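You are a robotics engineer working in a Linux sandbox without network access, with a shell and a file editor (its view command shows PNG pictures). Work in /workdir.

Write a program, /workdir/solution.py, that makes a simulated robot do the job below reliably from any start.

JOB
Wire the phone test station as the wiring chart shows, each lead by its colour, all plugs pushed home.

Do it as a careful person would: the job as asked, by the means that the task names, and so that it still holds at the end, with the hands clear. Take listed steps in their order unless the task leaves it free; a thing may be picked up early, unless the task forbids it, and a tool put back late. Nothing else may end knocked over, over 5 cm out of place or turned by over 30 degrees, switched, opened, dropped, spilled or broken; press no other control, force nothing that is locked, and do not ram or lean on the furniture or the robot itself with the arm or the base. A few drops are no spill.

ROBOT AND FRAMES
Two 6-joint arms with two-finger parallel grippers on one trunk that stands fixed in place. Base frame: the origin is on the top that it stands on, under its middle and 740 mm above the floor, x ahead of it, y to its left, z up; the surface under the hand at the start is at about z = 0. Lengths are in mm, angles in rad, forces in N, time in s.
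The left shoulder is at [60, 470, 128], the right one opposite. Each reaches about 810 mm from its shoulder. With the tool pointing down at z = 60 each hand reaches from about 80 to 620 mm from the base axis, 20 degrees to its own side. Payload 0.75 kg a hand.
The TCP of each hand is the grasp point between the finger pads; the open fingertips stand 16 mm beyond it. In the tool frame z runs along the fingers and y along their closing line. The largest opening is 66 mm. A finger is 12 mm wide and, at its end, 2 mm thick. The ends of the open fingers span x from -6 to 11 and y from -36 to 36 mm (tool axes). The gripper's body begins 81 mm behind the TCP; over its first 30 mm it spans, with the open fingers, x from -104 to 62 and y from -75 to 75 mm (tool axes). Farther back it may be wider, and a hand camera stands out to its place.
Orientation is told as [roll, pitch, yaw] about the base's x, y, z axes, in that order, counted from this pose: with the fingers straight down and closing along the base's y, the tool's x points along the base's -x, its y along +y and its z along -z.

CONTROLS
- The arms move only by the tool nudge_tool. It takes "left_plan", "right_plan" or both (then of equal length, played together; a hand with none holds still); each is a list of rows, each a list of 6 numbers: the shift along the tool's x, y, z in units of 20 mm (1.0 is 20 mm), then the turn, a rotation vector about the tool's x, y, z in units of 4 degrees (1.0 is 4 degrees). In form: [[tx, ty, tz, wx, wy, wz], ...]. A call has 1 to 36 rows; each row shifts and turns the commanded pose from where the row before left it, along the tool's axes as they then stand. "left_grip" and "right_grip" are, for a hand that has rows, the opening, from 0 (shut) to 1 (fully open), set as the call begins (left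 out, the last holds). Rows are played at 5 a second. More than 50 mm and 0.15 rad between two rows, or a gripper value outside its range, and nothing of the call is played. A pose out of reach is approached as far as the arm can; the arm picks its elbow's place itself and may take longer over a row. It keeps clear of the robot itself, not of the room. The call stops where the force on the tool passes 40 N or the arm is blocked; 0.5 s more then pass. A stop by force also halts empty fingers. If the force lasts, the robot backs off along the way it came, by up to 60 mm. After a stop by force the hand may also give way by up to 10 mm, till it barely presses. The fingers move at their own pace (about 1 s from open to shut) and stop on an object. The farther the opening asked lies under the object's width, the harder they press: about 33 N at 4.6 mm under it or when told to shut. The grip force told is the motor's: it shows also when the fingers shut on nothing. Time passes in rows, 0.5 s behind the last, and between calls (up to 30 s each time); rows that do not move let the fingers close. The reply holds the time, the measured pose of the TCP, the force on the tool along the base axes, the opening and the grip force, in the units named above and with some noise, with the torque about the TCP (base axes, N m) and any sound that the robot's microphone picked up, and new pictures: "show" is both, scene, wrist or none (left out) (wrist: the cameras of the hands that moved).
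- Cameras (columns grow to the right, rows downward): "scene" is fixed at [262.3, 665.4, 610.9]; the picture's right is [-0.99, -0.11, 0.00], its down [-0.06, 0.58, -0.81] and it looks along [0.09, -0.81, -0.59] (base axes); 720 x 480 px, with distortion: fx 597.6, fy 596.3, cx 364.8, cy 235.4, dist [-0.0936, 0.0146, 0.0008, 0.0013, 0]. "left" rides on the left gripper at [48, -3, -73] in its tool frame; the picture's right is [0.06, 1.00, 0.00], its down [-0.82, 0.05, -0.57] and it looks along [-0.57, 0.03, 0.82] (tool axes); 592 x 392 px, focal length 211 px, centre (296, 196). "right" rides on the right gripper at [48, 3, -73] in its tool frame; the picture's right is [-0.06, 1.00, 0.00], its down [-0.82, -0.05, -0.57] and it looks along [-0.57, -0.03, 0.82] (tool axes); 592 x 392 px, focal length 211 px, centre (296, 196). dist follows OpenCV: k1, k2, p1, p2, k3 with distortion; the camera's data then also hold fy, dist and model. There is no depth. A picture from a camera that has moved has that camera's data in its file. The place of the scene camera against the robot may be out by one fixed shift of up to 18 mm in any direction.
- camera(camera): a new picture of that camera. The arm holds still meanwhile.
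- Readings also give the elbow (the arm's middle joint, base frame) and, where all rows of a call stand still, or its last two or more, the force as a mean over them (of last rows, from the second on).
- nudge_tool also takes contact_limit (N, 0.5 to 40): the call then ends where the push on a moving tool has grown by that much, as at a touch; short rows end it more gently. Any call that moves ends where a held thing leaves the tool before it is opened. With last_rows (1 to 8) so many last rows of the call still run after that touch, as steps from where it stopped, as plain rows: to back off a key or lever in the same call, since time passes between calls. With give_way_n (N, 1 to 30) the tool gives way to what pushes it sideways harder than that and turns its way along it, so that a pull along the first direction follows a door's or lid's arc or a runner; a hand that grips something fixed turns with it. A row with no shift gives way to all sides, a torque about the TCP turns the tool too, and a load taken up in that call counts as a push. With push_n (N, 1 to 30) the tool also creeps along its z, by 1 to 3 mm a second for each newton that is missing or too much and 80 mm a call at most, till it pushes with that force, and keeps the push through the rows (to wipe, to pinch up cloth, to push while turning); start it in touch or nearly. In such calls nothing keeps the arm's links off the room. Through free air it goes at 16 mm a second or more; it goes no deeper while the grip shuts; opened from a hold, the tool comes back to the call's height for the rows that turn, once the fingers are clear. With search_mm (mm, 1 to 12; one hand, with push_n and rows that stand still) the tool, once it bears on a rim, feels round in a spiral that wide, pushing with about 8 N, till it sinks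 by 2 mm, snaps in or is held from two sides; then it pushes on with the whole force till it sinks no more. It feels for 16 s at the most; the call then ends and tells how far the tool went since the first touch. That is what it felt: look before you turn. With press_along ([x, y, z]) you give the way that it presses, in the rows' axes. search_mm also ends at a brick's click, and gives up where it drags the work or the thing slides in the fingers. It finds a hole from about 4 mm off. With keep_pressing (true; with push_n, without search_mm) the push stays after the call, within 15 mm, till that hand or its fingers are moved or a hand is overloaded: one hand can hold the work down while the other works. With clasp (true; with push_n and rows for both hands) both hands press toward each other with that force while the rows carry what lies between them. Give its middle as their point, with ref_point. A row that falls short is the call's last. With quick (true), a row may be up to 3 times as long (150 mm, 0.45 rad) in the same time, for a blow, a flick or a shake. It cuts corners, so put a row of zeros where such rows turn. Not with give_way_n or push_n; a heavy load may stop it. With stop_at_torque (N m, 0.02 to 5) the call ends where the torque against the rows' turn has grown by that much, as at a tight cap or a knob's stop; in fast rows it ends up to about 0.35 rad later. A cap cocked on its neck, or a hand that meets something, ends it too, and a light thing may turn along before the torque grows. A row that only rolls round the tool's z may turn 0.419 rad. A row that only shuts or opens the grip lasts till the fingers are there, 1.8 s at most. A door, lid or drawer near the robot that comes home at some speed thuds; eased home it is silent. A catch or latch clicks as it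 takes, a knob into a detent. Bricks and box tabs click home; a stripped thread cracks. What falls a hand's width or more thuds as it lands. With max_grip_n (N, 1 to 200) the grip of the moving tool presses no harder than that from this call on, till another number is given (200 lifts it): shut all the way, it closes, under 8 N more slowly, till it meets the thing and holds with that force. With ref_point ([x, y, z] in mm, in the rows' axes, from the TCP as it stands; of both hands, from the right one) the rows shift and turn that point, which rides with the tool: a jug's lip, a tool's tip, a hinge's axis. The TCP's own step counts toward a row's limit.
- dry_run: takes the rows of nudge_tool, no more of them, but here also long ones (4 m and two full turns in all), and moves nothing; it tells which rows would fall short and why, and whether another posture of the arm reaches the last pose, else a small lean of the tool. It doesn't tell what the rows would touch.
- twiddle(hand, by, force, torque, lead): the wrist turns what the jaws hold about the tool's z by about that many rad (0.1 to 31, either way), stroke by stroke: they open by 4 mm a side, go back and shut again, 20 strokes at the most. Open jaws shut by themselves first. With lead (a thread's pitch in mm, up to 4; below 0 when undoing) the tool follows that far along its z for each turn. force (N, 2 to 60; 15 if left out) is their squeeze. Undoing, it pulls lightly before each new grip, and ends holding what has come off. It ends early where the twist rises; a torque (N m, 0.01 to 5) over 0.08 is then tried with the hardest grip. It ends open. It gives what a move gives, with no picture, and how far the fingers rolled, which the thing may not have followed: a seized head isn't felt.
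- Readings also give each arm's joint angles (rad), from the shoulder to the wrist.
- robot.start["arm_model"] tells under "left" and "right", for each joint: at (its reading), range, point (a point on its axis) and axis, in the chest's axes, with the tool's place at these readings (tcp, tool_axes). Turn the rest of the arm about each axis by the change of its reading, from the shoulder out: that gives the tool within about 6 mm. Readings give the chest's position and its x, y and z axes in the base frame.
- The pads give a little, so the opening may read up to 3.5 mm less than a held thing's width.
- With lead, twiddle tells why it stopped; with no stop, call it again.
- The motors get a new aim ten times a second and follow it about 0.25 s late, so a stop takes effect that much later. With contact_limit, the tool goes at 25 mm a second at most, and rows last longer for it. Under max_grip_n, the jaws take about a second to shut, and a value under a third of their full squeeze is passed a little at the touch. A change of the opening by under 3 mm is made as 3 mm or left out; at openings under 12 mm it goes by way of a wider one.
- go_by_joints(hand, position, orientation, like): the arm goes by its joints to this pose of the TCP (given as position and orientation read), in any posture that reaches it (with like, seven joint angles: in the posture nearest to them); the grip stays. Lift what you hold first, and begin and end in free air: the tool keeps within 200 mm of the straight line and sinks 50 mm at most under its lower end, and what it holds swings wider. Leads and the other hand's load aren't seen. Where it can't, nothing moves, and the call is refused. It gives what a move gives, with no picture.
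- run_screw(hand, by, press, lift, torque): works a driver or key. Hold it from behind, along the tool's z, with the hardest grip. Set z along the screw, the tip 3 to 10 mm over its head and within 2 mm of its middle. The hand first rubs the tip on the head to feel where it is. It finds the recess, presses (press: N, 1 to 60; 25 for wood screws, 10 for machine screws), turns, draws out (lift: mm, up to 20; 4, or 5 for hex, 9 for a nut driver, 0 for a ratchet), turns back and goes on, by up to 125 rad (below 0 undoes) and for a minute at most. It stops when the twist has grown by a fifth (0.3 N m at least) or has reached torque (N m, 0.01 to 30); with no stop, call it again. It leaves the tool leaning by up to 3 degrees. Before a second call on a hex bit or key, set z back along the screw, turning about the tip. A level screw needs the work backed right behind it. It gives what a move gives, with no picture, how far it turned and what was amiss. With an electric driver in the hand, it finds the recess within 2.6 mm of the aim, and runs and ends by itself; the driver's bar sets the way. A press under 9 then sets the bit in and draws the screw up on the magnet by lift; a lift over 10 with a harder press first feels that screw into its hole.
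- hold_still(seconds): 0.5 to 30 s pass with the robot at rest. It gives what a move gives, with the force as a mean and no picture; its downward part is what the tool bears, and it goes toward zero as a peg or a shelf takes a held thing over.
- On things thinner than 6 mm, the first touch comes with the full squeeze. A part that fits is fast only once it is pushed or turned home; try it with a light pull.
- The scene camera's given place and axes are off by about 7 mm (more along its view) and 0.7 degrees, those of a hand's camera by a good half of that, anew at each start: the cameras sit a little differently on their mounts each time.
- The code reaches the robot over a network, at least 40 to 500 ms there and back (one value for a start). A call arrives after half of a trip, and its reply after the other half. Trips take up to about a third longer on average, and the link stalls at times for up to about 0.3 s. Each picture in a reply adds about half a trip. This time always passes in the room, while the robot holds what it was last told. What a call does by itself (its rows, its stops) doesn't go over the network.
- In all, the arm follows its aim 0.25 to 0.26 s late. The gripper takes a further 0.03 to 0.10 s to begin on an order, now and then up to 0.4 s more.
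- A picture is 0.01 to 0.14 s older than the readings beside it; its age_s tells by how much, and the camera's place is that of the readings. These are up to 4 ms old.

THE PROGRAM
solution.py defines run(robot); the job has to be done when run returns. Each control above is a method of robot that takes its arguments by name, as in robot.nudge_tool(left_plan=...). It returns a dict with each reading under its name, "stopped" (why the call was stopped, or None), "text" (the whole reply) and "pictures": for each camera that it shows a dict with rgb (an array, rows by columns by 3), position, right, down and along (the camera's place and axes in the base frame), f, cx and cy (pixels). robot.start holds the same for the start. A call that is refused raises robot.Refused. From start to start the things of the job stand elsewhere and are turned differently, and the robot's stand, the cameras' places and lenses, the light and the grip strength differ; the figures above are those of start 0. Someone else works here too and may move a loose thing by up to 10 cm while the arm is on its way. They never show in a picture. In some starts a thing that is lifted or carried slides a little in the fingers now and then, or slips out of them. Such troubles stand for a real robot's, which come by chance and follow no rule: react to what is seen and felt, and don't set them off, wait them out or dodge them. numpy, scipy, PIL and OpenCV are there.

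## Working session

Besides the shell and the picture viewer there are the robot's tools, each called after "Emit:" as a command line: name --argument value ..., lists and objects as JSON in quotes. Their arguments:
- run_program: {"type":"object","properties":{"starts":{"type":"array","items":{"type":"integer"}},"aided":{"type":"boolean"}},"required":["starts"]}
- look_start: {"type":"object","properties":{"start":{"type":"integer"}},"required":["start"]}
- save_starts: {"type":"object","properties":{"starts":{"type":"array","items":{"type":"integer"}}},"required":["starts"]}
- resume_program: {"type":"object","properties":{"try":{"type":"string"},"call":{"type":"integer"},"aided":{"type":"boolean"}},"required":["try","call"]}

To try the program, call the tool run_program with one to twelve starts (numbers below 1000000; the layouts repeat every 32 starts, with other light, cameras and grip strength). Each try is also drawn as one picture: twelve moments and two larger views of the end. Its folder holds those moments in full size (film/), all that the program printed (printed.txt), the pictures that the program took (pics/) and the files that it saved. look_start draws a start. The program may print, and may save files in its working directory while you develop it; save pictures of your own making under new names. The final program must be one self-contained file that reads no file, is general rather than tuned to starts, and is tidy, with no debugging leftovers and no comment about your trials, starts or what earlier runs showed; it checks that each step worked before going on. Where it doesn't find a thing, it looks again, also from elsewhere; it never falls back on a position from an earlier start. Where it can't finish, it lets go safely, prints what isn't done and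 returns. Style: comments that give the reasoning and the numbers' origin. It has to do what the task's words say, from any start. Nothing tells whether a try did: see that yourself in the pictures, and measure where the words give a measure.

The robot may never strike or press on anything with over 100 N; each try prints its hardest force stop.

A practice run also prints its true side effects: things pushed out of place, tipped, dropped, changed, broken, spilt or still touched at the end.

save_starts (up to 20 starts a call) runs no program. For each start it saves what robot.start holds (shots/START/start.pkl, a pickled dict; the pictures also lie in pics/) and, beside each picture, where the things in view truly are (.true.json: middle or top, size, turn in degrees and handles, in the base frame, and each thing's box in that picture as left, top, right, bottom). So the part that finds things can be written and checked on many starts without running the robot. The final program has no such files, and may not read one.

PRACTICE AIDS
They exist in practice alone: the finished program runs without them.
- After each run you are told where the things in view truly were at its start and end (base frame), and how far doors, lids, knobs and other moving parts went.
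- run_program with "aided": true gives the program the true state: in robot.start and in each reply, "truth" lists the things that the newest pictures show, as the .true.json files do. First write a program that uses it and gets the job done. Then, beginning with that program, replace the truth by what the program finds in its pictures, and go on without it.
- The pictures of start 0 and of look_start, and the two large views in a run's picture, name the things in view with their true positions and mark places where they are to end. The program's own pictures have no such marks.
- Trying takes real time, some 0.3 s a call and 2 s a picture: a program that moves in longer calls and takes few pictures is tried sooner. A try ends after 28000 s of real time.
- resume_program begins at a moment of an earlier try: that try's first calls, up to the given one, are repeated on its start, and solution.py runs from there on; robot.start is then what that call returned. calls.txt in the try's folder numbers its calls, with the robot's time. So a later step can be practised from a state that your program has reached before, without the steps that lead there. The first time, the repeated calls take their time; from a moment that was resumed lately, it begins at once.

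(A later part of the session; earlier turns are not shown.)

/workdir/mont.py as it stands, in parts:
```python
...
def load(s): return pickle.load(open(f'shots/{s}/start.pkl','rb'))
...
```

```bash
cd /workdir && cat src/a_arm.py src/g_rig.py src/z_main.py dev.py
```

```text
import copy
import itertools

import cv2
import numpy as np
from scipy.spatial.transform import Rotation

# ---------------------------------------------------------------- geometry

FINGERS_DOWN = np.diag([-1.0, 1.0, -1.0])   # the tool's axes at orientation [0, 0, 0]


def turn(vector):
    return cv2.Rodrigues(np.asarray(vector, float))[0]


def turn_vector(matrix):
    return Rotation.from_matrix(matrix).as_rotvec()


def about_z(angle):
    return turn([0, 0, angle])


def tool_axes(heading, lean):
    """Fingers that close level, across `heading`, and point `lean` rad ahead of straight down."""
    return about_z(heading) @ turn([0, -lean, 0]) @ FINGERS_DOWN


def frame(axes, origin):
    pose = np.eye(4)
    pose[:3, :3], pose[:3, 3] = axes, origin
    return pose


def invert(pose):
    return frame(pose[:3, :3].T, -pose[:3, :3].T @ pose[:3, 3])


def apply(pose, points):
    return np.asarray(points, float) @ pose[:3, :3].T + pose[:3, 3]


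def shifted(pose, shift):
    return frame(pose[:3, :3], pose[:3, 3] + shift)


def along(distance):
    return shifted(np.eye(4), (distance, 0, 0))


def lattice(*ranges):
    """All points whose coordinates come from these ranges, as a list."""
    return np.stack(np.meshgrid(*ranges, indexing="ij"), -1).reshape(-1, len(ranges)).astype(float)


def gap(a, b):
    """Shift and turn, in base axes, that take pose a to pose b."""
    return np.r_[b[:3, 3] - a[:3, 3], turn_vector(b[:3, :3] @ a[:3, :3].T)]


def moved(pose, step):
    return frame(turn(step[3:]) @ pose[:3, :3], pose[:3, 3] + step[:3])


# ---------------------------------------------------------------- arms

class Arm:
    """One arm, moved in the frame of its own readings.

    Each joint is a soft spring with dry friction: it sags, and stops a nearly fixed angle short
    of its aim. So every aim is put that far beyond the goal, joint by joint, and the sag is
    learnt from where the joints come to rest.
    """

    JOINTS = [0, 1, 3, 4, 5, 6]     # the third of the seven listed joints is fixed
    FRICTION = np.array([4.5, 9.0, 7.5, 2.5, 2.0, 3.5]) / 1000      # half the dead band measured at each joint
    STIFFNESS = np.array([75, 250, 200, 50, 100, 25])               # N m per rad, from pushes on a device

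    def __init__(self, robot, side):
        self.robot, self.side = robot, side
        model = robot.start["arm_model"][side]
        chest = np.array(robot.start["chest position"])
        self.q0 = np.array(model["at"])[self.JOINTS]
        self.limits = np.array(model["range"])[self.JOINTS]
        self.points = np.array(model["point"])[self.JOINTS] + chest
        self.axes = np.array(model["axis"])[self.JOINTS]
        self.axes /= np.linalg.norm(self.axes, axis=1)[:, None]
        self.tool0 = frame(Rotation.from_matrix(np.transpose(model["tool_axes"])).as_matrix(),
                           np.array(model["tcp"]) + chest)
        self.sag = np.zeros(6)
        self.heard = ""
        self.barred = []        # joint angles at which the robot wouldn't go on
        self.read(robot.start)
        self.aim = self.pose

    def read(self, reply):
        self.reply = reply
        axes = Rotation.from_euler("xyz", reply[self.side + "_orientation"]).as_matrix()
        self.pose = frame(axes @ FINGERS_DOWN, reply[self.side + "_position"])
        # The pose is told more finely than the joint angles, so these are worked out from it.
        told = np.array(reply[self.side + "_joint angles"])[self.JOINTS]
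        self.q = self.inverse(self.pose, told)
        if self.q is None:
            self.q = told
        self.opening = reply[self.side + "_gripper_width"]
        self.force = np.array(reply.get(self.side + "_mean force") or reply[self.side + "_contact_force"])
        self.halted = reply["stopped"] or next((key for key in reply if "out of reach" in key), None)
        self.heard += str(reply.get("heard", ""))

    def forward(self, q):
        """The tool's pose and its Jacobian (shift, turn) at joint angles q."""
        link = np.eye(4)
        axes, points = np.empty((6, 3)), np.empty((6, 3))
        for j in range(6):
            axes[j], points[j] = link[:3, :3] @ self.axes[j], apply(link, self.points[j])
            spin = turn(self.axes[j] * (q[j] - self.q0[j]))
            link = link @ frame(spin, self.points[j] - spin @ self.points[j])
        tool = link @ self.tool0
        return tool, np.vstack([np.cross(axes, tool[:3, 3] - points).T, axes.T])

    def inverse(self, pose, q):
        """Joint angles near q for this pose, or None where it is out of reach."""
        q = np.array(q, float)
        for _ in range(40):
            tool, jacobian = self.forward(q)
            step = np.linalg.lstsq(jacobian, gap(tool, pose), rcond=None)[0]
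            size = np.abs(step).max()
            q += step * min(1.0, 0.3 / max(size, 1e-9))
            if size < 1e-5:
                return q
        return None

    def rows(self, poses):
        """nudge_tool rows that lead the aim through these poses."""
        rows = []
        for pose in poses:
            step = invert(self.aim) @ pose
            shift, spin = step[:3, 3], turn_vector(step[:3, :3])
            parts = int(max(np.linalg.norm(shift) / 49, np.linalg.norm(spin) / 0.147)) + 1
            for k in range(parts):
                rows.append([float(v) for v in np.r_[turn(-spin * k / parts) @ shift / 20,
                                                     np.degrees(spin) / 4] / parts])
            self.aim = pose
        return rows

    def plan(self, goals, pace):
        """Aims for straight lines through the goals, and the way each joint turns at the end."""
        aims, pose, q, way = [], self.pose, self.q, np.zeros(6)
        for goal in goals:
            step = gap(pose, goal)
            count = int(max(np.linalg.norm(step[:3]) / pace, np.linalg.norm(step[3:]) / 0.1)) + 1
            for k in range(1, count + 1):
                ahead = self.inverse(moved(pose, step * k / count), q)
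                way = np.where(np.abs(ahead - q) > 0.0006, np.sign(ahead - q), way)
                # Where the wrist has to swing far for a short step, it gets more rows for that.
                for q in np.linspace(q, ahead, int(np.abs(ahead - q).max() / 0.2) + 2)[1:]:
                    aims.append(self.forward(q + self.sag + way * self.FRICTION)[0])
            pose = goal
        return aims, q, way

    def play(self, aims, grip=None, **options):
        rows = self.rows(aims)
        if grip is not None:
            options[self.side + "_grip"] = min(1.0, grip / 66.0)
        for first in range(0, len(rows), 36):
            last = first + 36 >= len(rows)
            given = options if last else {k: v for k, v in options.items() if k != "show"}
            self.read(self.robot.nudge_tool(**{self.side + "_plan": rows[first:first + 36]}, **given))
            if self.halted:
                # A stop sets the aim to where the arm is; out of reach, it stays where the arm could get.
                self.aim = self.pose if self.reply["stopped"] else self.forward(self.q + self.sag)[0]
                self.barred += [] if self.reply["stopped"] else [self.q]
                break

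    def move(self, *goals, pace=30.0, free=True, **options):
        """Goes through the goals. Where nothing is in the way, the sag is learnt."""
        before = self.q
        aims, goal, way = self.plan(goals, pace)
        self.play(aims + aims[-1:], **options)
        if free and not self.halted and np.linalg.norm(self.force) < 6:
            short = goal - self.q
            if np.abs(short).max() < 0.05:
                # A joint that hasn't stirred tells something only if it should have.
                telling = ((self.q - before) * way > 0.002) | (short * way > 0)
                self.sag = np.clip(self.sag + 0.7 * short * telling, -0.05, 0.05)

    def pressing(self, aim, force):
        """`aim`, changed so that the tool pushes with this force (base axes) on what holds it still.
        The joints give so unequally that an aim put straight ahead would push far to one side."""
        torques = self.forward(self.q)[1][:3].T @ force / 1000
        return self.forward(self.inverse(aim, self.q) + torques / self.STIFFNESS)[0]

    def relax(self):
        """Takes the load off the joints, so that the tool stays where it is when it comes free."""
        step = gap(self.aim, self.forward(self.q + self.sag)[0])
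        self.play([moved(self.aim, step * share) for share in (0.25, 0.5, 0.75, 1, 1)])


# ---------------------------------------------------------------- moving and looking

class Setback(Exception):
    """A step didn't work, and may be tried again."""


def heading_of(tool):
    return np.arctan2(-tool[0, 1], tool[1, 1])


class Rig:
    """Both hands, moved by their true poses. Only one at a time is out over the bench."""

    def __init__(self, robot):
        self.robot = robot
        self.hands = [Hand(robot, side) for side in ("left", "right")]
        self.world = World(self.hands)
        self.busy = None

    def posture(self, hand, pose):
        """The joint readings for a true pose of the tool, or None where the arm can't well take it."""
        wrist, shoulder = apply(pose, (0, 0, -200)), hand.points[1]
        # Upper arm and forearm are 606 mm together, and folded tightly the arm meets its own base.
        # The trunk is a pole of 45 mm radius at the origin.
        reach = wrist[:2] - shoulder[:2]
        nearest = shoulder[:2] + reach * np.clip(-shoulder[:2] @ reach / (reach @ reach), 0, 1)
        if not 190 < np.linalg.norm(wrist - shoulder) < 585 or np.linalg.norm(nearest) < 110 or hand.room(pose) < 105:
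            return None
        bearing = np.arctan2(reach[1], reach[0])
        roll = (heading_of(pose) - bearing + np.pi) % (2 * np.pi) - np.pi
        q = self.world.reading(hand, pose, np.array([-hand.sign * bearing, 0.2, 1.5, 0, 1.3, hand.sign * roll]))
        if q is None or np.any(q < hand.limits[:, 0] + 0.08) or np.any(q > hand.limits[:, 1] - 0.08) or q[4] < 0.3:
            return None
        return None if any(np.abs(q - barred)[:3].max() < 0.08 for barred in hand.barred) else q

    def clear(self, pose, opening):
        """Whether the gripper keeps off the devices and the trunk, and its body off the bench."""
        points = apply(pose, gripper_points(opening))
        for name, place in self.world.devices().items():
            local = apply(invert(place), points)
            if np.all((local > DEVICES[name].low - 2) & (local < DEVICES[name].high + 2), 1).any():
                return False
        body = gripper_points(opening)[:, 2] < -45
        return np.linalg.norm(points[:, :2], axis=1).min() > 70 and points[body, 2].min() > 10

    def reaches(self, hand, opening, *poses):
        return all(self.posture(hand, pose) is not None and self.clear(pose, opening) for pose in poses)

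    def passable(self, hand, poses):
        pose, q = self.world.tool(hand), hand.q
        low, high = hand.limits[:, 0] + 0.03, hand.limits[:, 1] - 0.03
        low[4] = 0.2        # near 0 the wrist's first and last joint line up
        low, high, room = np.minimum(low, q - 0.02), np.maximum(high, q + 0.02), min(95, hand.room(pose) - 2)
        for goal in poses:
            step = gap(pose, goal)
            count = int(max(np.linalg.norm(step[:3]) / 40, np.linalg.norm(step[3:]) / 0.2)) + 1
            for k in range(1, count + 1):
                between = moved(pose, step * k / count)
                q = self.world.reading(hand, between, q)
                if q is None or np.any(q < low) or np.any(q > high) or hand.room(between) < room:
                    return False
            pose = goal
        return True

    def go(self, hand, *poses, **options):
        """Moves the tool straight through true poses."""
        if not self.passable(hand, poses):
            raise Setback("the arm can't get there")
        goals, q = [], hand.q
        for pose in poses:
            q = self.world.reading(hand, pose, q)
            goals.append(hand.forward(q)[0])
        hand.move(*goals, **options)
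        if hand.halted:
            raise Setback(hand.halted)

    def settle(self, hand, pose, within, **options):
        """Goes to a pose, and again while friction leaves the tool too far to the side of it."""
        for _ in range(3):
            self.go(hand, pose, **options)
            if np.linalg.norm(gap(self.world.tool(hand), pose)[:2]) < within:
                break

    def route(self, hand, goal, height=110.0):
        """Poses that lead up, over and down to a goal, turning the way round that the wrist allows; or None."""
        here = self.world.tool(hand)
        ends = [shifted(pose, Z * max(0, height - pose[2, 3])) for pose in (here, goal)]
        spin = (heading_of(goal) - heading_of(here) + np.pi) % (2 * np.pi) - np.pi
        middle = (ends[0][:3, 3] + ends[1][:3, 3]) / 2
        detours = [[]] + [[frame(tool_axes(heading_of(here) + total / 2, 0.15), middle + shift)]
                          for total in (spin, spin - np.sign(spin) * 2 * np.pi)
                          for shift in (0 * X, 50 * hand.sign * Y, 120 * hand.sign * Y, 80 * X)]
        for detour in detours:
            poses = [ends[0], *detour, ends[1], goal]
            if self.passable(hand, poses):
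                return poses
        # Close to a joint's end no straight line will do, and the joints are turned evenly instead.
        for end in (ends[1], frame(tool_axes(0, 0.3), (260, 200 * hand.sign, 220))):
            q = self.posture(hand, end)
            poses = [] if q is None else [self.world.tool(hand, between) for between in np.linspace(hand.q, q, 16)[1:]]
            if poses and all(self.clear(pose, hand.opening) and pose[2, 3] > min(here[2, 3] - 5, 80) for pose in poses) \
                    and self.passable(hand, poses + [ends[1], goal]):
                return poses + [ends[1], goal]
        return None

    def travel(self, hand, goal, height=110.0, **options):
        self.call(hand)
        poses = self.route(hand, goal, height)
        if poses is None:
            raise Setback("the arm can't get there")
        self.go(hand, *poses, **options)

    def call(self, hand):
        """Makes room for a hand: the other one goes to its own side."""
        other = self.busy
        if other not in (None, hand):
            self.travel(other, frame(tool_axes(0, 0.1), (290, 420 * other.sign, 220)), pace=45)
        self.busy = hand

    def view(self, hand):
        if hand.side not in (hand.reply.get("pictures") or {}):
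            hand.play([hand.aim], show="wrist")
        return hand.view()

    def look(self, hand):
        """Brings the map up to date with the hand's picture, and gives what it shows."""
        view = self.view(hand)
        self.world.observe(hand, view)
        return Sight(view, self.world.camera(hand), self.world.devices())

    def look_down(self, spot, hands):
        """Looks at a spot from as nearly above it as one of these hands can. Where that isn't
        possible, it looks from behind: most cables run that way, so their height misleads least."""
        for asides in ((0, 35), (70, 110, 160)):
            for hand in hands:
                for aside in asides:
                    for lean, ahead in ((-0.3, -15), (-0.55, 30), (-0.1, -45), (0.1, -75), (0.3, -110), (-0.7, 70)):
                        axes, eye = tool_axes(0, lean), np.array([spot[0] + ahead, spot[1] + aside * hand.sign, 180])
                        pose = frame(axes, eye - axes @ hand.mount[:3, 3])
                        if eye[0] < self.world.state[0] - 15 and hand.room(pose) > 122 and self.reaches(hand, 66, pose) \
                                and self.route(hand, pose):
                            self.travel(hand, pose, pace=45, grip=66, show="wrist")
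                            return self.look(hand)
        return None

    def survey(self):
        """Each hand finds its camera's mount over the bare bench, and then the station."""
        for hand in self.hands[::-1]:
            for x, y in ((190, 170), (170, 100), (220, 260)):
                self.travel(hand, frame(tool_axes(0, -0.35), (x, y * hand.sign, 175)), pace=45, grip=66, show="wrist")
                if hand.find_mount() > 0.6:
                    break
            for x, y, z, lean in ((260, 130, 290, 0.55), (300, 80, 300, 0.45), (220, 160, 300, 0.6)):
                self.travel(hand, frame(tool_axes(0, lean), (x, y * hand.sign, z)), pace=45, show="wrist")
                if self.world.survey(hand, hand.view()):
                    break
            else:
                raise Setback("the station isn't to be seen")
        return True


def run(robot):
    Job(robot).run()


# ---- development only
import pickle as _pk, time as _tm, traceback as _tb
np.set_printoptions(suppress=True, precision=1, linewidth=220)
_nf = None
def note(*w):
    global _nf
    if _nf is None: _nf = open('notes.txt', 'w')
    print(*w, file=_nf, flush=True)
class _Rec:
    def __init__(s, r):
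        s._r = r; s.start = r.start; s.Refused = r.Refused; s._f = open('log.pk', 'wb'); s.n = 0
        s._put('start', {}, r.start)
    def _put(s, n, k, o):
        o = dict(o)
        o['pictures'] = {c: {**p, 'rgb': cv2.imencode('.png', p['rgb'])[1]} for c, p in (o.get('pictures') or {}).items()}
        _pk.dump((n, k, o), s._f); s._f.flush()
    def __getattr__(s, n):
        def f(**k):
            o = getattr(s._r, n)(**k); s.n += 1; s._put(n, k, o); return o
        return f
_run = run
def run(robot):
    try: _run(_Rec(robot))
    except _Enough: print("cut short")
class _Enough(Exception): pass
_Job_init = Job.__init__
def _init(self, robot):
    _Job_init(self, robot); robot.__dict__['job'] = self
Job.__init__ = _init
def _state(job):
    simple = lambda o: {k: copy.deepcopy(v) for k, v in o.__dict__.items() if k not in ('robot', 'reply')}
    plug = lambda p: p and (p.colour, p.kind.name, p.pose)
    return dict(world=simple(job.world), hands=[simple(h) for h in job.hands], busy=job.busy and job.busy.side, held=plug(job.held),
                seen=[plug(p) for p in job.seen.values()], home={s.name: c for s, c in job.home.items()},
                places={n: s.place for n, s in SOCKETS.items()})
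def _restore(robot, d, reply):
    job = Job.__new__(Job); job.robot = robot; job.hands = []
    for h in d['hands']:
        H = Hand.__new__(Hand); H.__dict__.update(h); H.robot = robot; H.reply = reply; H.__dict__.setdefault("halted", None); H.__dict__.setdefault("barred", []); job.hands.append(H)
    job.world = World(job.hands); job.world.__dict__.update(d['world'])
    plug = lambda p: p and Plug(p[0], WIDE if p[1] == 'wide' else NARROW, p[2])
    job.busy = {h.side: h for h in job.hands}.get(d['busy']); job.held = plug(d['held']); job.mirages = []; job.glimpse = None; job.chance = np.random.default_rng(0)
    job.seen = {(p.colour, p.kind): p for p in map(plug, d['seen'])}; job.home = {SOCKETS[n]: c for n, c in d['home'].items()}
    for n, p in d['places'].items(): SOCKETS[n].place = p
    return job
def _getattr(s, n):
    def f(**k):
        # the state as it stands after the last reply was worked in; only the aim is already that of this call
        if 'job' in s.__dict__:
            st = _state(s.job)
            for h, H in zip(st['hands'], s.job.hands):
                h['next_aim'] = h['aim']
                h['aim'] = getattr(H, '_aim0', h['aim']) if H.side + '_plan' in k else h['aim']
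            with open('states.pk', 'ab') as g: _pk.dump((s.n, st), g)
        if s.n > 620: raise _Enough()
        o = getattr(s._r, n)(**k); s.n += 1; s._put(n, k, o); return o
    return f
_Rec.__getattr__ = _getattr
_rows = Arm.rows
def _rows2(self, poses):
    self._aim0 = self.aim
    return _rows(self, poses)
Arm.rows = _rows2
```

```bash
cd /workdir && cat src/e_plugs.py
```

```text
# ---------------------------------------------------------------- plugs and cables

RELIEF, CABLE = 10.0, 3.5       # the strain relief's length and the cable's thickness


class Kind:
    """A size of plug. Its frame: the middle of the body's front, x along the nose, z up."""

    def __init__(self, name, length, width, height, nose, nose_size):
        self.name, self.length, self.width, self.height, self.nose = name, length, width, height, nose
        self.low, self.high = np.array([-length, -width / 2, -height / 2]), np.array([0, width / 2, height / 2])
        # Corner points of the body, less its rounding, and of the strain relief.
        ring = np.array([[0, np.cos(a), np.sin(a)] for a in np.arange(12) * np.pi / 6])
        self.parts = [np.vstack([lattice(*zip(self.low + cut, self.high - cut)) for cut in 0.8 * (1 - np.eye(3))]),
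                      np.vstack([3.25 * ring - length * X, 2.25 * ring - (length + RELIEF) * X])]
        self.nose_corners = lattice((0, nose), *[(-half, half) for half in np.array(nose_size) / 2])

    def edges(self, colour):
        """The body's edges and those of the strain relief, which tapers from 6.5 to 4.5 mm."""
        parts = [box_edges(self.low, self.high, 1.2, colour, (8, 6, 2))]
        for back, radius in ((3, 2.95), (5, 2.75), (7, 2.55), (9, 2.35)):
            spot = (-self.length - back, 0, 0)
            parts += [edge(spot, spot, a, b, radius, colour, 1) for a in (Y, -Y) for b in (Z, -Z)]
        return np.vstack(parts)


WIDE, NARROW = Kind("wide", 24, 16.5, 9, 9, (12, 4.5)), Kind("narrow", 23, 12, 8, 7, (8.3, 2.6))
LEADS = {"yellow": YELLOW, "black": DARK, "red": RED, "blue": BLUE}
PLUG_EDGES = {(colour, kind): kind.edges(LEADS[colour]) for colour in LEADS for kind in (WIDE, NARROW)}


class Plug:
    def __init__(self, colour, kind, pose, merit=1.0):
        self.colour, self.kind, self.pose, self.merit = colour, kind, pose, merit

    @property
    def middle(self):
        return apply(self.pose, (-self.kind.length / 2, 0, 0))

    @property
    def heading(self):
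        return np.arctan2(self.pose[1, 0], self.pose[0, 0])

    @property
    def foot(self):
        """A level frame under the body's front."""
        depth = np.abs(self.pose[2, 1:3]) @ self.kind.high[1:]
        return frame(about_z(self.heading), (*self.pose[:2, 3], self.middle[2] - depth))

    @property
    def on_bench(self):
        """Whether it is on the bench, and not up in a socket."""
        return self.foot[2, 3] < 20

    @property
    def level(self):
        """The axes of its foot, in its own axes."""
        return self.pose[:3, :3].T @ about_z(self.heading)

    @property
    def pitch(self):
        """By how much its tail is raised."""
        return -np.arcsin(self.pose[2, 0])

    def lying(self, pitch, roll):
        """The plug on the same spot of the bench, as its cable may hold it: tail raised, and rolled."""
        axes = about_z(self.heading) @ turn(Y * pitch) @ turn(X * roll)
        lowest = (np.vstack([self.kind.nose_corners, self.kind.parts[0]]) @ axes[2]).min()
        return self.at(frame(axes, (*(self.middle + axes[:, 0] * self.kind.length / 2)[:2], -lowest)))

    def at(self, pose, merit=1.0):
        return Plug(self.colour, self.kind, pose, merit)

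    def outline(self, view, pose):
        """The outline at this pose in the camera's frame, less what the plug itself covers."""
        edges, kind = PLUG_EDGES[self.colour, self.kind], self.kind
        rows, points, pixels, normals = view.outline(edges, pose)
        eye = invert(pose)[:3, 3]
        beyond = points + 60 * (points - eye) / np.linalg.norm(points - eye, axis=1)[:, None]
        relief = edges[rows, 9] > 2
        clear = np.where(relief, ~hidden(beyond, eye, kind.low - 0.8, kind.high + 0.8),
                         ~hidden(beyond, eye, np.array([-kind.length - 40, -3.6, -3.6]),
                                 np.array([-kind.length, 3.6, 3.6])))
        return points[clear], pixels[clear], normals[clear]


def likeness(rgb, colour):
    """From 0 to 1, how much each pixel has a lead's colour."""
    red, green, blue = np.moveaxis(rgb, -1, 0)
    top = rgb.max(-1)
    if colour == "black":
        return np.clip((0.68 - top) / 0.3, 0, 1) * np.clip(2 - 5 * (top - rgb.min(-1)) / (top + 0.15), 0, 1)
    lead = {"yellow": np.minimum(red, green) - blue, "red": red - np.maximum(green, blue),
            "blue": blue - np.maximum(red, green)}[colour]
    return np.clip((lead / (top + 0.15) - 0.08) / 0.27, 0, 1)


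def disc(size):
    return cv2.getStructuringElement(cv2.MORPH_ELLIPSE, (size, size))


class Sight:
    """What a picture shows of the leads, given the camera's pose."""

    def __init__(self, view, camera, devices):
        self.view, self.camera, self.into = view, camera, invert(camera)
        self.like = {colour: np.float32(likeness(view.rgb, colour)) for colour in LEADS}
        rays = np.c_[(lattice(*(np.arange(0, n, 2) for n in view.size)) - view.centre) / view.f,
                     np.ones(view.size.prod() // 4)] @ camera[:3, :3].T
        bench = rays[:, 2] < -0.1
        ground = camera[:3, 3] + rays * (camera[2, 3] / np.maximum(-rays[:, 2], 0.1))[:, None]
        for name, pose in devices.items():
            bench &= ~hidden(apply(invert(pose), ground), apply(invert(pose), camera[:3, 3]),
                             DEVICES[name].low * [1, 1, 0] - 3, DEVICES[name].high + 3)
        self.bench = view.free * np.kron(bench.reshape(view.size // 2).T, np.ones((2, 2), np.float32))
        # Shadows and the mat are dark too, but broader than any plug.
        black = self.like["black"] - cv2.morphologyEx(self.like["black"] * self.bench, cv2.MORPH_OPEN, np.ones((41, 41)))
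        self.slim = {colour: like * self.bench for colour, like in {**self.like, "black": black}.items()}
        self.leads = {**self.slim, "black": 2 * self.slim["black"] - 1}

    def pixels(self, points):
        return self.view.project(apply(self.into, points))

    def read(self, image, points):
        return self.view.sample(self.pixels(points), image)

    def foreign(self, colour):
        """Where other leads lie on the bench."""
        others = np.max([like for other, like in self.leads.items() if other != colour], 0)
        return np.uint8((others > 0.5) & (others > self.like[colour]))

    def past_others(self, colour):
        """The picture less what other leads cover, with their blurred rims."""
        return self.view.without(cv2.dilate(cv2.morphologyEx(self.foreign(colour), cv2.MORPH_OPEN, disc(3)), disc(3)))

    def slide(self, view, plug, shifts):
        """Slides the outline by these shifts in the plug's axes, to where it best parts the
        lead's colour from the rest."""
        local, like = self.into @ plug.pose, self.like[plug.colour]
        points, _, normals = plug.outline(view, local)
        pixels = view.project(apply(local, points + shifts[:, None]))
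        step = max(1.3, 1.5 * view.f / max(local[2, 3], 20)) * normals
        contrast = (view.sample(pixels - step, like) - view.sample(pixels + step, like)) * view.sees(pixels)
        score = contrast.sum(1) / max(len(points), 1)
        return plug.at(plug.pose @ shifted(np.eye(4), shifts[score.argmax()]), score.max())

    def fit(self, view, plug, doubt, reaches=(3, 2, 2), first=None):
        """Fits a plug's pose to its edges, beginning at `first`. The rows of `doubt` are the
        ways in which it may be off, in its own axes. The merit is the share of edges that fit."""
        known, start = np.linalg.inv(doubt.T @ doubt), self.into @ plug.pose
        change = np.zeros(6) if first is None else gap(np.eye(4), invert(plug.pose) @ first.pose)
        for reach in reaches:
            points, pixels, normals = plug.outline(view, start @ moved(np.eye(4), change))
            visible = view.sees(pixels)
            if visible.sum() < 6:
                return plug.at(plug.pose, 0.0)
            targets, found = view.find_edges(pixels, normals, np.tile(LEADS[plug.colour], (len(points), 1)), reach, 0.04)
            for scale in (reach, reach / 2):
                now = start @ moved(np.eye(4), change)
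                off, slope = view.misfit(apply(now, points), targets, normals)
                slope = slope @ now[:3, :3]
                slope = np.c_[slope, np.cross(points, slope)]
                weights = found * robust(off, scale) / 0.6 ** 2
                change = change - np.linalg.solve(known + slope.T * weights @ slope, known @ change + slope.T * weights @ off)
        return plug.at(plug.pose @ moved(np.eye(4), change), np.sum(found & (np.abs(off) < 0.9)) / visible.sum())

    def judge(self, view, plug):
        """From 0 to 1: colour inside the outline, none outside it, and a cable that leaves at the back."""
        local, like = self.into @ plug.pose, self.like[plug.colour]
        points, pixels, normals = plug.outline(view, local)
        step = max(1.3, 1.2 * view.f / max(local[2, 3], 20)) * normals
        seen = view.sees(pixels + step)
        if len(seen) == 0 or seen.mean() < 0.35 or self.view.sees(pixels + step).mean() < 0.55:
            return plug.at(plug.pose, 0.0)
        contrast = (view.sample(pixels - step, like) - view.sample(pixels + step, like))[seen].mean()
        fan = np.radians(np.arange(-40, 41, 8))[:, None, None]
        cable = (-plug.kind.length - RELIEF, 0, -1.5) + np.array([3, 7, 11, 15])[:, None] * (np.sin(fan) * Y - np.cos(fan) * X)
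        cable = view.project(apply(local, cable @ turn(X * -np.arctan2(*plug.pose[2, 1:3])).T))
        tail = np.where(view.sees(cable), view.sample(cable, like), 0.5).mean(1).max()
        return plug.at(plug.pose, contrast * (0.6 + 0.4 * min(1.0, tail / 0.6)) * (1 + plug.merit) / 2
                       * min(1.0, 0.65 + 0.5 * seen.mean()))

    def find(self, colour, sought=None):
        """The plugs of one colour that lie on the bench within 300 mm of the camera, best first.
        If no other kind than `sought` is to be expected, it is also looked for on its side."""
        view = self.past_others(colour)
        eye, steps = self.camera[:3, 3], np.arange(-270, 270, 1.5)
        grid = lattice(eye[0] + steps, eye[1] + steps, [6]).reshape(len(steps), -1, 3)
        near = np.linalg.norm(grid - eye, axis=-1) < 300
        flat = np.float32(self.read(self.slim[colour], grid) * near)
        covered = self.read(self.view.free - view.free, grid)
        flat = np.maximum(flat, np.minimum(cv2.morphologyEx(flat, cv2.MORPH_CLOSE, disc(9)), covered))
        # A body fills a 7 mm disc, which no cable does, but not much of a 45 mm square.
        thick = cv2.GaussianBlur(cv2.erode(flat, disc(5)), (0, 0), 3) - cv2.blur(flat, (31, 31)) * 0.6
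        peaks = np.argwhere((thick > 0.05) & (thick >= cv2.dilate(thick, np.ones((15, 15)))))
        shifts, doubt = lattice(np.arange(-8, 8.1, 2), np.arange(-4.5, 4.6, 1.5), [0]), np.diag([5, 5, 0.3, 0.03, 0.02, 0.3])
        plugs = []
        self.dbg = flat, thick, peaks  # DEV
        for i, j in sorted(peaks, key=lambda peak: -thick[tuple(peak)])[:12]:
            trials = []
            for kind, roll in [(WIDE, 0), (NARROW, 0)] + [(sought, np.pi / 2)] * (sought is not None):
                plug = Plug(colour, kind, along(kind.length / 2)).lying(0, roll)
                slid = [self.slide(view, plug.at(frame(about_z(heading), (*grid[i, j, :2], 0)) @ plug.pose), shifts @ plug.level.T)
                        for heading in np.radians(np.arange(0, 360, 10))]
                best = int(np.argmax([plug.merit for plug in slid]))
                opposite = max((slid[(best + k) % 36] for k in (17, 18, 19)), key=lambda plug: plug.merit)
                fits = [self.judge(view, self.fit(view, one, doubt @ np.kron(np.eye(2), plug.level.T))) for one in (slid[best], opposite)]
                trials.append(max(fits, key=lambda plug: plug.merit))
                trials[-1].merit -= 0.05 * roll
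            # Where another lead hides one side, the picture doesn't tell the kind, and both are kept.
            plugs += [plug for plug in trials if plug.merit > max(trial.merit for trial in trials) - 0.1]
        return sorted(plugs, key=lambda plug: -plug.merit)

    def track(self, plug, reach, height, tilt=0.04):
        """Finds a plug again within `reach` of where it was seen; `height` and `tilt` are the doubts in those."""
        view, steps = self.past_others(plug.colour), np.arange(-reach, reach + 0.1, 1.0)
        slid = self.slide(view, plug, lattice(steps, steps, [0]) @ plug.level.T)
        doubt = np.diag([3, 3, height, tilt * 1.3, tilt * 0.7, 0.08]) @ np.kron(np.eye(2), plug.level.T)
        return self.judge(view, self.fit(view, slid, doubt, (4, 3, 2, 2)))

    def from_behind(self, plug):
        """Finds a plug again in a slanting view, which also shows whether it lies flat."""
        best = self.track(plug, 14, 0.3)
        if best.merit < 0.7 and plug.on_bench:
            tilted = max((self.track(plug.lying(pitch, roll), 14, 0.3, 0.15)
                          for pitch in (0, 0.25, 0.5) for roll in (0, -0.7, 0.7, np.pi / 2)), key=lambda plug: plug.merit)
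            if tilted.merit > best.merit + 0.15:
                return tilted
        return best

    def in_socket(self, plug):
        """Finds a plug that is home at this pose, or stands out from there by up to its nose's length.
        A tug from the side may have left it some 10 degrees askew."""
        view, shifts = self.past_others(plug.colour), lattice(np.arange(-plug.kind.nose - 1, 1.1, 0.5), (-1, 0, 1), [0])
        slid = max((self.slide(view, plug.at(plug.pose @ frame(about_z(yaw), (0, 0, 0))), shifts)
                    for yaw in np.linspace(-0.2, 0.2, 5)), key=lambda plug: plug.merit)
        return self.judge(view, self.fit(view, slid, np.diag([2, 1, 0.2, 0.02, 0.02, 0.05])))

    def share(self, plug):
        """How much of the place of a plug's top has its colour, as far as other leads leave it bare."""
        kind, view = plug.kind, self.past_others(plug.colour)
        top = lattice(np.arange(-kind.length, -3), np.arange(2, kind.width - 1) - kind.width / 2, [kind.height / 2])
        pixels = self.pixels(apply(plug.pose, top))
        seen = view.sees(pixels)
        return view.sample(pixels, self.like[plug.colour])[seen].mean() if seen.mean() > 0.3 else None

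    def between_pads(self, plug):
        """Fits a held plug, first by its silhouette and then by its edges. The pads let it shift
        along them and pitch, and its stiff cable may have lifted its tail by 20 degrees."""
        local, kind = self.into @ plug.pose, plug.kind
        corner = np.int32(self.view.project(apply(local, (-14, 0, 0)))) - 50
        window = np.s_[corner[1]:corner[1] + 100, corner[0]:corner[0] + 100]
        # Black shows only against the bench.
        view = self.past_others(plug.colour).without(1 - self.bench if plug.colour == "black" else 0 * self.bench)
        evidence = ((2 * self.like[plug.colour] - 1) * view.free)[window]
        # The cable goes on where the strain relief ends, so a stripe as wide as it tells nothing.
        stripe = self.view.project(apply(local, lattice((-14, -45), (-2, 2), [0]))) - corner
        cv2.fillConvexPoly(evidence, cv2.convexHull(np.int32(np.round(stripe))), 0)
        evidence = cv2.resize(evidence, None, fx=4, fy=4)
        # The picture tells only the shift across the line of sight. It is shared out between
        # x and z by how unsure each is, about 2 and 1 mm.
        across = np.cross(apply(invert(plug.pose), self.camera[:3, 3]) + 10 * X, Y)
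        across /= np.linalg.norm(across)
        shift = across * [4, 0, 1]
        ways = np.array([np.r_[shift / (shift @ across), 0, 0, 0], np.r_[0, 0, -4, 0, 1, 0] * 0.07])

        def score(change, dark_nose):
            shape = np.zeros(evidence.shape, np.uint8)
            for part, mark in zip([kind.nose_corners, *kind.parts], (2, 1, 1)):
                pixels = self.view.project(apply(local @ moved(np.eye(4), change), part)) - corner
                cv2.fillConvexPoly(shape, cv2.convexHull(np.int32(np.round(4 * pixels + 1.5))), mark)
            total = evidence[shape == 1].sum() + dark_nose * np.maximum(evidence[shape == 2], 0).sum()
            return total / 16 - 2 * np.sum((change[[0, 2, 4]] / [2, 1.2, 0.2]) ** 2)

        doubt, fits = np.vstack([ways, np.diag([0.05, 0.4, 0.05, 0.01, 0.001, 0.015])]), []
        # The metal nose is bright or dark with what it mirrors, so it may pass for black.
        for dark_nose in {False, plug.colour == "black"}:
            best = max(lattice(np.arange(-7, 7.1), np.arange(-7, 9)) @ ways, key=lambda change: score(change, dark_nose))
            for step in (0.4, 0.15):
                best = max(best + lattice(*[np.arange(-2, 3) * step] * 2) @ ways, key=lambda change: score(change, dark_nose))
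            fits.append(self.fit(view, plug.at(plug.pose @ moved(np.eye(4), best)), doubt, (2, 2)))
        return max(fits[::-1], key=lambda plug: plug.merit)

    def tilt(self, plug):
        """By how much a plug that is held by two corners is rolled about its length."""
        view, shifts = self.past_others(plug.colour), lattice(np.arange(-4, 4.1), [0], np.arange(-3, 3.1))

        def merit(roll):
            slid = self.slide(view, plug.at(plug.pose @ frame(turn(X * roll), (0, 0, 0))), shifts @ turn(X * roll))
            return slid.merit + self.fit(view, slid, np.diag([1, 0.3, 1, 0.05, 0.15, 0.03]), (2, 2)).merit

        return max(np.radians(np.arange(-45, 46, 15)), key=merit)

    def trail(self, plug, count=40):
        """Follows the plug's cable over the bench in steps of 4 mm, as far as it shows."""
        own = np.where(self.bench > 0, np.maximum(self.like[plug.colour], 0.4 * self.foreign(plug.colour)), 0.4)
        own = cv2.GaussianBlur(np.float32(own), (0, 0), 1.2)
        paths = np.array([[[*apply(plug.pose, (2 - plug.kind.length - RELIEF, 0, 0))[:2], 2.5]]])
        headings, totals, bends = np.array([plug.heading + np.pi]), np.zeros(1), np.linspace(-0.3, 0.3, 7)
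        for _ in range(count):
            headings = (headings[:, None] + bends).ravel()
            paths = np.repeat(paths, len(bends), 0)
            ends = paths[:, -1] + 4 * np.c_[np.cos(headings), np.sin(headings), 0 * headings]
            totals = (totals[:, None] - 4 * bends ** 2).ravel() + self.read(own, ends)
            order = np.argsort(-totals)
            # Of paths that have come to the same place and heading, only the best goes on.
            _, firsts = np.unique(np.round(np.c_[ends[:, :2] / 0.7, headings / 0.1])[order], axis=0, return_index=True)
            best = order[np.sort(firsts)[:120]]
            paths, headings, totals = np.concatenate([paths, ends[:, None]], 1)[best], headings[best], totals[best]
        lost = np.flatnonzero(np.convolve(self.read(own, paths[0]) < 0.25, np.ones(2), "valid") > 1)
        return paths[0][:max(2, lost[0])] if len(lost) else paths[0]

    def cable_near(self, spot, colour, reach):
        """A frame on the bench, moved up to `reach` sideways and turned onto the nearest cable of this colour; or None."""
        streak = cv2.GaussianBlur(self.slim[colour], (0, 0), 1.2)
        line = lattice(np.arange(-10, 10.1, 2), [0], [CABLE / 2])
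        ways = lattice(np.arange(-reach, reach + 0.1, 0.5), np.linspace(-0.6, 0.6, 13))
        spots = [spot @ frame(about_z(yaw), (0, aside, 0)) for aside, yaw in ways]
        shares = self.read(streak, np.array([apply(one, line) for one in spots])).mean(1)
        best = np.argmax(shares - np.abs(ways) @ (0.005, 0.1))
        return spots[best] if shares[best] > 0.6 else None

    def crossings(self, upper, lower):
        """The spots where one lead lies on another, and so cuts the other's streak in two."""
        strongest = np.max([*self.slim.values(), 0.6 + 0 * self.bench], 0)
        streaks = {colour: np.uint8(slim >= strongest) for colour, slim in self.slim.items()}
        # What keeps close to the coloured leads may be their shadow, unless it is darker than shadows get.
        shade = cv2.dilate(np.max([streaks[colour] for colour in LEADS if colour != "black"], 0), disc(15))
        shade[self.view.rgb.max(-1) < 0.3] = 0

        def parted(colour, streak):
            count, pieces, sizes, _ = cv2.connectedComponentsWithStats(streak)
            clear = (self.slim[colour] > 0.85) & (shade * (colour == "black") == 0) & (pieces > 0)
            return pieces, sizes[:, 4], np.bincount(pieces[clear], minlength=count) > 30

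        # A plug hides what merely lies beside it, so only the cable counts.
        blobs, sizes, sure = parted(upper, streaks[upper] & 1 - cv2.dilate(cv2.erode(streaks[upper], disc(9)), disc(17)))
        cable = (sure & (sizes > 60))[blobs]
        pieces, sizes, sure = parted(lower, streaks[lower])
        distances = {k: cv2.distanceTransform(np.uint8(pieces != k), cv2.DIST_L2, 3) for k in range(1, len(sizes)) if sizes[k] > 25}
        spots = []
        for one, other in itertools.combinations(distances, 2):
            if sure[one] or sure[other]:
                span = np.where(cable, np.maximum(distances[one], distances[other]), np.inf)
                pixel = np.unravel_index(span.argmin(), span.shape)[::-1]
                ray = self.camera[:3, :3] @ np.r_[(pixel - self.view.centre) / self.view.f, 1]
                way = ray * (CABLE - self.camera[2, 3]) / ray[2]
                if span.min() < 13 and np.linalg.norm(way) < 260:
                    spots.append(self.camera[:3, 3] + way)
        return spots

    def clutter(self, plug=None, trail=None):
        """Where the picture shows any lead, less this plug and the first stretch of its cable."""
        if plug is None:
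            return np.float32(np.max(list(self.leads.values()), 0) > 0.5)
        kind, own = plug.kind, np.zeros(self.bench.shape, np.uint8)
        for front, back, half in ((kind.nose + 1.5, 0, kind.width / 2), (1.5, -kind.length - 1.5, kind.width / 2 + 1.5),
                                  (0, -kind.length - RELIEF - 2, 5)):
            corners = apply(plug.pose, lattice((front, back), (-half, half), (-kind.height / 2, kind.height / 2)))
            cv2.fillConvexPoly(own, cv2.convexHull(np.int32(np.round(self.pixels(corners)))), 1)
        for start, end, depth in zip(trail, trail[1:], apply(self.into, trail)[:, 2]):
            ends = np.int32(np.round(self.pixels(np.array([start, end]))))
            cv2.line(own, *map(tuple, ends.tolist()), 1, int(2 * CABLE * self.view.f / max(depth, 40)) + 1)
        foreign = self.foreign(plug.colour)
        if plug.colour != "black":
            # The plug's own nose and shadow are dark, but they don't reach on beyond it as a black cable does.
            black = np.uint8(self.leads["black"] > 0.5)
            count, labels = cv2.connectedComponents(black)
            stray = np.bincount(labels[(own == 0) & (black > 0)], minlength=count) < 40
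            foreign[stray[labels] & (black > 0)] = 0
        return np.float32((foreign > 0) | (self.leads[plug.colour] > 0.5) & (own == 0))
```

```bash
cd /workdir && python3 sm.py 037 119 | fold -w 230 | head -80; cat ed.py
```

```text
== 119 | S yellow/blue| PASS yellow black 240| 21 Y>READER c0 P shift| 38 Y>battery c58 P shift| PASS blue red -269| 60 B>IN c0 P shift| 80 B>POWER c0 +| 106 R>OUT c0 +| 130 R>green c0 +| 153 B>IN c59 shift-CABLE w1.6| 163 B>IN c0
 shift-CABLE w3.4| 173 B>IN c0 shift-CABLE w3.4| 184 B>IN c26 shift-CABLE w2.2| 194 B>IN c114 shift-CABLE w2.2| 204 B>IN c82 shift-CABLE w1.6| 213 B>IN c6 shift w0.0 !222 the fingers are 0.0 mm apart on shift-CABLE| 241 B>it c0 !2
45 stopped in row 5 (right hand): the| 251 K>pink c0 shift| 269 K>pink c0 +| 292 K>PHONE c0 +| 318 Y>battery c0 +| 343 Y>READER c105 + shift-CABLE| 396 B>it c0 !401 stopped in row 5 (right hand): the shift-CABLE| 429 B>it c0 !434 
stopped in row 6 (right hand): the
def sub(path, old, new, n=1):
    s=open(path).read(); assert s.count(old)==n,(path,old,s.count(old)); open(path,'w').write(s.replace(old,new))
def cut(path,a,b,new):
    s=open(path).read(); assert s.count(a)==1,(a,s.count(a)); i=s.index(a); j=s.index(b,i) if b else len(s); open(path,'w').write(s[:i]+new+s[j:])
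a,b,c,d,e,f,g,h=['src/'+x+'.py' for x in 'a_arm b_shapes c_hand d_world e_plugs f_sockets g_rig h_job'.split()]
```

```bash
cd /workdir && python3 sm.py 037 120 118 108 114 116 117 | fold -w 230; grep -n "saw black\|SETBACK\|black" runs/037_start120/notes.txt | cut -c1-170 | head -90
```

```text
== 108 | S black/yellow yellow/black| 22 Y>READER c0 UNLINK| S black/yellow| PASS blue red -324| 52 B>IN c0 P shift| 71 B>POWER c0 +| 96 R>OUT c0 +| PASS black yellow -86| 125 K>pink c0 shift| 143 K>pink c0 w12.9| 159 K>pink c0 w6
.7| 175 K>pink c0 w6.7| 191 K>pink c0 +| 219 K>PHONE c70 P shift w17.0 !231 the arm can't get there| 240 K>PHONE c56 P shift| 262 Y>READER c0 +| 284 Y>battery c0 +| 307 K>PHONE c0 +| 330 R>green c67 - +| 366 B>IN c0 +| I 394 PHONE
 0.4 -0.0 0| I 395 PHONE 0.37 0.1 0| I 396 PHONE 0.22 -0.3 1
== 114 | S blue/yellow| PASS blue red -230| 20 B>IN c0 P shift| 40 B>POWER c30 +| 65 R>OUT c0 +| PASS black yellow -4| 95 K>pink c0 +| 123 K>PHONE c0 P shift| 142 Y>READER c0 +| 165 Y>battery c0 +| 190 K>PHONE c0 +| 216 R>green c0
 +| 244 B>IN c0 +
== 116 | S yellow/blue| PASS yellow black 283| 21 Y>READER c0 P shift| 38 Y>battery c0 +| PASS blue red -211| 67 B>IN c0 P shift| 89 B>POWER c0 +| 115 R>OUT c0 +| 140 R>green c0 - +| 173 B>IN c0 shift !196 the plug doesn't sit wel
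l in the| 202 B>IN c0 +| 230 K>pink c0 shift !248 the plug sits too askew in the| 255 K>pink c115 !267 the plug sits too askew in the| 273 K>pink c60 +| 297 K>PHONE c0 +| 321 Y>READER c141 +
== 117 | S yellow/blue| PASS yellow black 274| 21 Y>READER c0 P shift| 40 Y>battery c0 +| PASS blue red -146| 75 B>IN c0 +| 104 B>POWER c0 +| 129 R>OUT c0 +| 152 R>green c0 shift| 168 R>green c0 shift| 184 R>green c0 +| 209 K>pink
 c0 +| 233 K>PHONE c0 +| 258 Y>READER c121 +
== 118 | S yellow/blue| PASS yellow black 368| 21 Y>READER c0 P shift| 38 Y>battery c0 P shift| 55 Y>battery c0 P shift| PASS blue red -233| 62 B>IN c0 P shift| 85 B>POWER c0 P shift| 103 R>OUT c0 +| 126 R>green c0 shift| 142 R>gr
een c0 +| 168 B>POWER c0 +| 191 B>IN c0 +| 220 K>pink c0 - +| 260 K>PHONE c0 +| 285 Y>READER c0 +| 311 Y>battery c0 +| I 342 IN 0.87 1.6 1
== 120 | S yellow/blue blue/yellow| 21 Y>battery c0 UNLINK| S blue/yellow| PASS blue red -238| 52 B>IN c0 P shift| 70 B>POWER c80 - !96 the plug sits too askew in the| 102 B>POWER c0 +| 128 R>OUT c0 +| PASS black yellow -63| 159 K
>pink c0 P shift| 180 K>PHONE c0 P shift shift| 227 K>it c0| 231 Y>READER c0 +| 256 Y>battery c0 + !313 right hand out of reach, approached as| 315 R>green c113 shift| 334 R>green c0 shift| 352 R>green c0 +| 377 B>IN c0 +| 454 K>p
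ink c288 !458 the plug isn't where it was| 462 K>pink c44 +| 493 K>PHONE c0 shift| 511 K>PHONE c0 shift| 529 K>PHONE c15 shift| 545 K>PHONE c3 +
3:      saw black wide [359. 270.] -35 0.76
4:      saw black narrow [317. 213.] -34 0.94
90:SETBACK 96 the plug sits too askew in the fingers
147:pass black yellow -63
149:      saw black narrow [319. 212.] -35 0.62
150:      saw black wide [361. 269.] -35 0.84
152:      saw black narrow [343. 377.] -2 0.32
153:      saw black narrow [319. 213.] -35 0.83
154:      saw black wide [361. 270.] -35 0.84
156:      saw black narrow [319. 213.] -35 0.83
157:      saw black wide [361. 270.] -34 0.86
158:159 black pink phone [319. 213.] -35 merit 0.83 crossed 0 None PARK [-inf -63.]
170:      saw black narrow [315. 114.] -107 0.31
171:      saw black narrow [333. -77.] -75 0.94
173:      saw black wide [328. 194.] 79 0.79
175:      saw black narrow [355. 378.] -3 0.32
176:      saw black wide [357. 380.] 3 0.32
177:      saw black wide [329. 197.] 79 0.9
178:180 black computer PHONE [329. 197.] 79 merit 0.9 crossed 0 None PARK [-inf -63.]
192:      saw black narrow [ 214. -111.] -52 0.34
193:      saw black narrow [329. -48.] -27 0.87
195:      saw black narrow [355. 377.] -2 0.32
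198:      saw black narrow [327. -51.] -19 0.59
200:      saw black wide [436. 379.] 3 0.31
204:      saw black narrow [327. -49.] -25 0.74
207:      saw black narrow [218.   6.] 146 0.3
208:      saw black narrow [328. -49.] -25 0.86
210:      saw black narrow [311. 377.] -179 0.31
211:      saw black wide [313. 379.] 179 0.32
214:      saw black narrow [326. -46.] -26 0.84
216:      saw black narrow [ 210. -105.] -52 0.51
219:      saw black narrow [334. -50.] -25 0.75
221:      saw black narrow [ 217. -107.] -49 0.5
222:      saw black wide [ 214. -108.] -55 0.51
223:      saw black narrow [332. -45.] -26 0.67
225:      saw black narrow [ 215. -111.] -53 0.59
226:      saw black narrow [330. -47.] -27 0.83
228:      saw black wide [327. -42.] -107 0.31
229:      saw black narrow [324. -45.] -11 0.39
231:      saw black narrow [ 208. -101.] -52 0.54
237:227 black stir it [324. -45.] STIR crossed 0
240:      saw black narrow [327. -51.] -19 0.61
246:      saw black narrow [327. -51.] -19 0.62
294:      saw black narrow [322. -33.] -20 0.94
296:      saw black narrow [322. -33.] -20 0.91
298:      saw black narrow [321. -32.] -20 0.91
300:      saw black narrow [ 205. -117.] -70 0.37
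301:      saw black narrow [322. -33.] -20 0.98
303:      saw black narrow [ 205. -108.] -65 0.48
305:      saw black narrow [321. -35.] -19 0.62
309:      saw black narrow [ 203. -102.] -66 0.43
312:      saw black narrow [324. -33.] -20 0.96
314:      saw black narrow [ 211. -109.] -61 0.49
315:      saw black wide [ 208. -109.] -67 0.57
316:      saw black narrow [325. -30.] -20 0.86
318:      saw black narrow [ 210. -114.] -65 0.62
319:      saw black narrow [322. -32.] -20 0.94
328:      saw black wide [147. 518.] 135 0.31
329:SETBACK 313 right hand out of reach, approached as far as the arm can
331:      saw black narrow [321. -30.] -20 0.88
348:      saw black narrow [322. -32.] -20 0.99
360:      saw black narrow [321. -34.] -18 0.52
413:      saw black narrow [321. -33.] -18 0.54
415:      saw black narrow [322. -34.] -18 0.77
417:      saw black narrow [ 202. -110.] -70 0.59
419:      saw black narrow [321. -34.] -18 0.62
421:      saw black narrow [321. -32.] -18 0.7
424:      saw black wide [383. 379.] 176 0.32
425:      saw black narrow [321. -34.] -23 0.54
427:      saw black narrow [200. -97.] -67 0.39
430:      saw black narrow [322. -33.] -18 0.82
432:      saw black narrow [ 208. -111.] -65 0.82
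433:      saw black narrow [322. -32.] -18 0.92
435:      saw black narrow [454. 377.] -179 0.31
436:      saw black wide [455. 379.] 178 0.32
439:      saw black wide [578. 379.] 3 0.31
443:      saw black narrow [ 406. -586.] -17 0.3
445:      saw black narrow [330. 377.] -178 0.33
446:      saw black wide [331. 379.] 177 0.33
447:      saw black wide [184. 446.] -89 0.5
448:      saw black narrow [180. 419.] -179 0.51
449:      saw black wide [184. 497.] -88 0.62
455:      saw black wide [181. 594.] 180 0.41
456:      saw black wide [184. 564.] 90 0.43
457:      saw black narrow [180. 541.] -180 0.51
459:      saw black narrow [187. 488.] -180 0.32
461:      saw black narrow [187. 438.] -179 0.33
463:      saw black narrow [180. 622.] -180 0.32
464:      saw black wide [183. 616.] 91 0.33
466:      saw black narrow [187. 541.] -179 0.31
```

```bash
cd /workdir && ls shots | head -50 | tr '\n' ' '; python3 - <<'E'
import json,glob,re
import numpy as np
f=sorted(glob.glob('shots/0/pics/*.true.json'))
print(f)
d=json.load(open([x for x in f if 'scene' in x][0]))
for t in (d if isinstance(d,list) else d.get('things',d)):
    print(str(t)[:200])
E
```

```text
0 1 10 11 12 13 14 15 16 17 18 19 2 20 21 22 23 24 25 26 27 28 29 3 30 31 32 33 34 35 4 5 6 64 65 66 67 7 8 9 ['shots/0/pics/000_left.true.json', 'shots/0/pics/000_right.true.json', 'shots/0/pics/000_scene.true.json']
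{'name': 'yellow test lead', 'centre': [218.0, 50.0, 2.0], 'corners': [[144.0, 36.0, 2.0], [308.0, 1.0, 4.0], [318.0, 70.0, 5.0], [147.0, 84.0, 2.0]], 'top_z': 5.0, 'box': [362, 303, 493, 358]}
{'name': 'wide yellow plug', 'centre': [338.0, 67.0, 5.0], 'size': [17.0, 9.0, 43.0], 'yaw': -99.0, 'tilt': 90, 'foot_top_z': [0.0, 9.0], 'box': [332, 327, 363, 341]}
{'name': 'narrow yellow plug', 'centre': [327.0, -2.0, 4.0], 'size': [12.0, 8.0, 40.0], 'yaw': -99.0, 'tilt': 90, 'foot_top_z': [0.0, 8.0], 'box': [348, 297, 374, 308]}
{'name': 'black test lead', 'centre': [280.0, 153.0, 2.0], 'corners': [[204.0, 164.0, 2.0], [214.0, 118.0, 2.0], [380.0, 131.0, 4.0], [370.0, 201.0, 5.0]], 'top_z': 5.0, 'box': [311, 361, 449, 410]}
{'name': 'wide black plug', 'centre': [391.0, 204.0, 5.0], 'size': [17.0, 9.0, 43.0], 'yaw': -82.0, 'tilt': 90, 'foot_top_z': [0.0, 9.0], 'box': [276, 401, 311, 416]}
{'name': 'narrow black plug', 'centre': [399.0, 134.0, 4.0], 'size': [12.0, 8.0, 40.0], 'yaw': -82.0, 'tilt': 90, 'foot_top_z': [0.0, 8.0], 'box': [282, 361, 313, 372]}
{'name': 'red test lead', 'centre': [145.0, -144.0, 3.0], 'corners': [[76.0, -117.0, 2.0], [78.0, -174.0, 2.0], [242.0, -176.0, 5.0], [240.0, -106.0, 5.0]], 'top_z': 6.0, 'box': [421, 236, 522, 270]}
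{'name': 'wide red plug', 'centre': [260.0, -106.0, 5.0], 'size': [17.0, 9.0, 43.0], 'yaw': -88.0, 'tilt': 90, 'foot_top_z': [0.0, 9.0], 'box': [395, 257, 421, 267]}
{'name': 'narrow red plug', 'centre': [261.0, -176.0, 5.0], 'size': [12.0, 8.0, 40.0], 'yaw': -88.0, 'tilt': 88, 'foot_top_z': [0.0, 9.0], 'box': [398, 234, 421, 241]}
{'name': 'blue test lead', 'centre': [291.0, -171.0, 2.0], 'corners': [[221.0, -181.0, 2.0], [246.0, -231.0, 2.0], [392.0, -153.0, 4.0], [357.0, -93.0, 5.0]], 'top_z': 5.0, 'box': [345, 220, 434, 264]
{'name': 'wide blue plug', 'centre': [375.0, -82.0, 5.0], 'size': [17.0, 9.0, 43.0], 'yaw': -60.0, 'tilt': 90, 'foot_top_z': [0.0, 9.0], 'box': [323, 260, 349, 273]}
{'name': 'narrow blue plug', 'centre': [408.0, -144.0, 4.0], 'size': [12.0, 8.0, 40.0], 'yaw': -60.0, 'tilt': 90, 'foot_top_z': [0.0, 8.0], 'box': [310, 239, 333, 248]}
{'name': 'wiring chart', 'centre': [644.0, -98.0, 162.0], 'size': [500.0, 90.0, 324.0], 'yaw': -98.0, 'tilt': 0, 'foot_top_z': [0.0, 324.0], 'box': [0, 16, 261, 366]}
```

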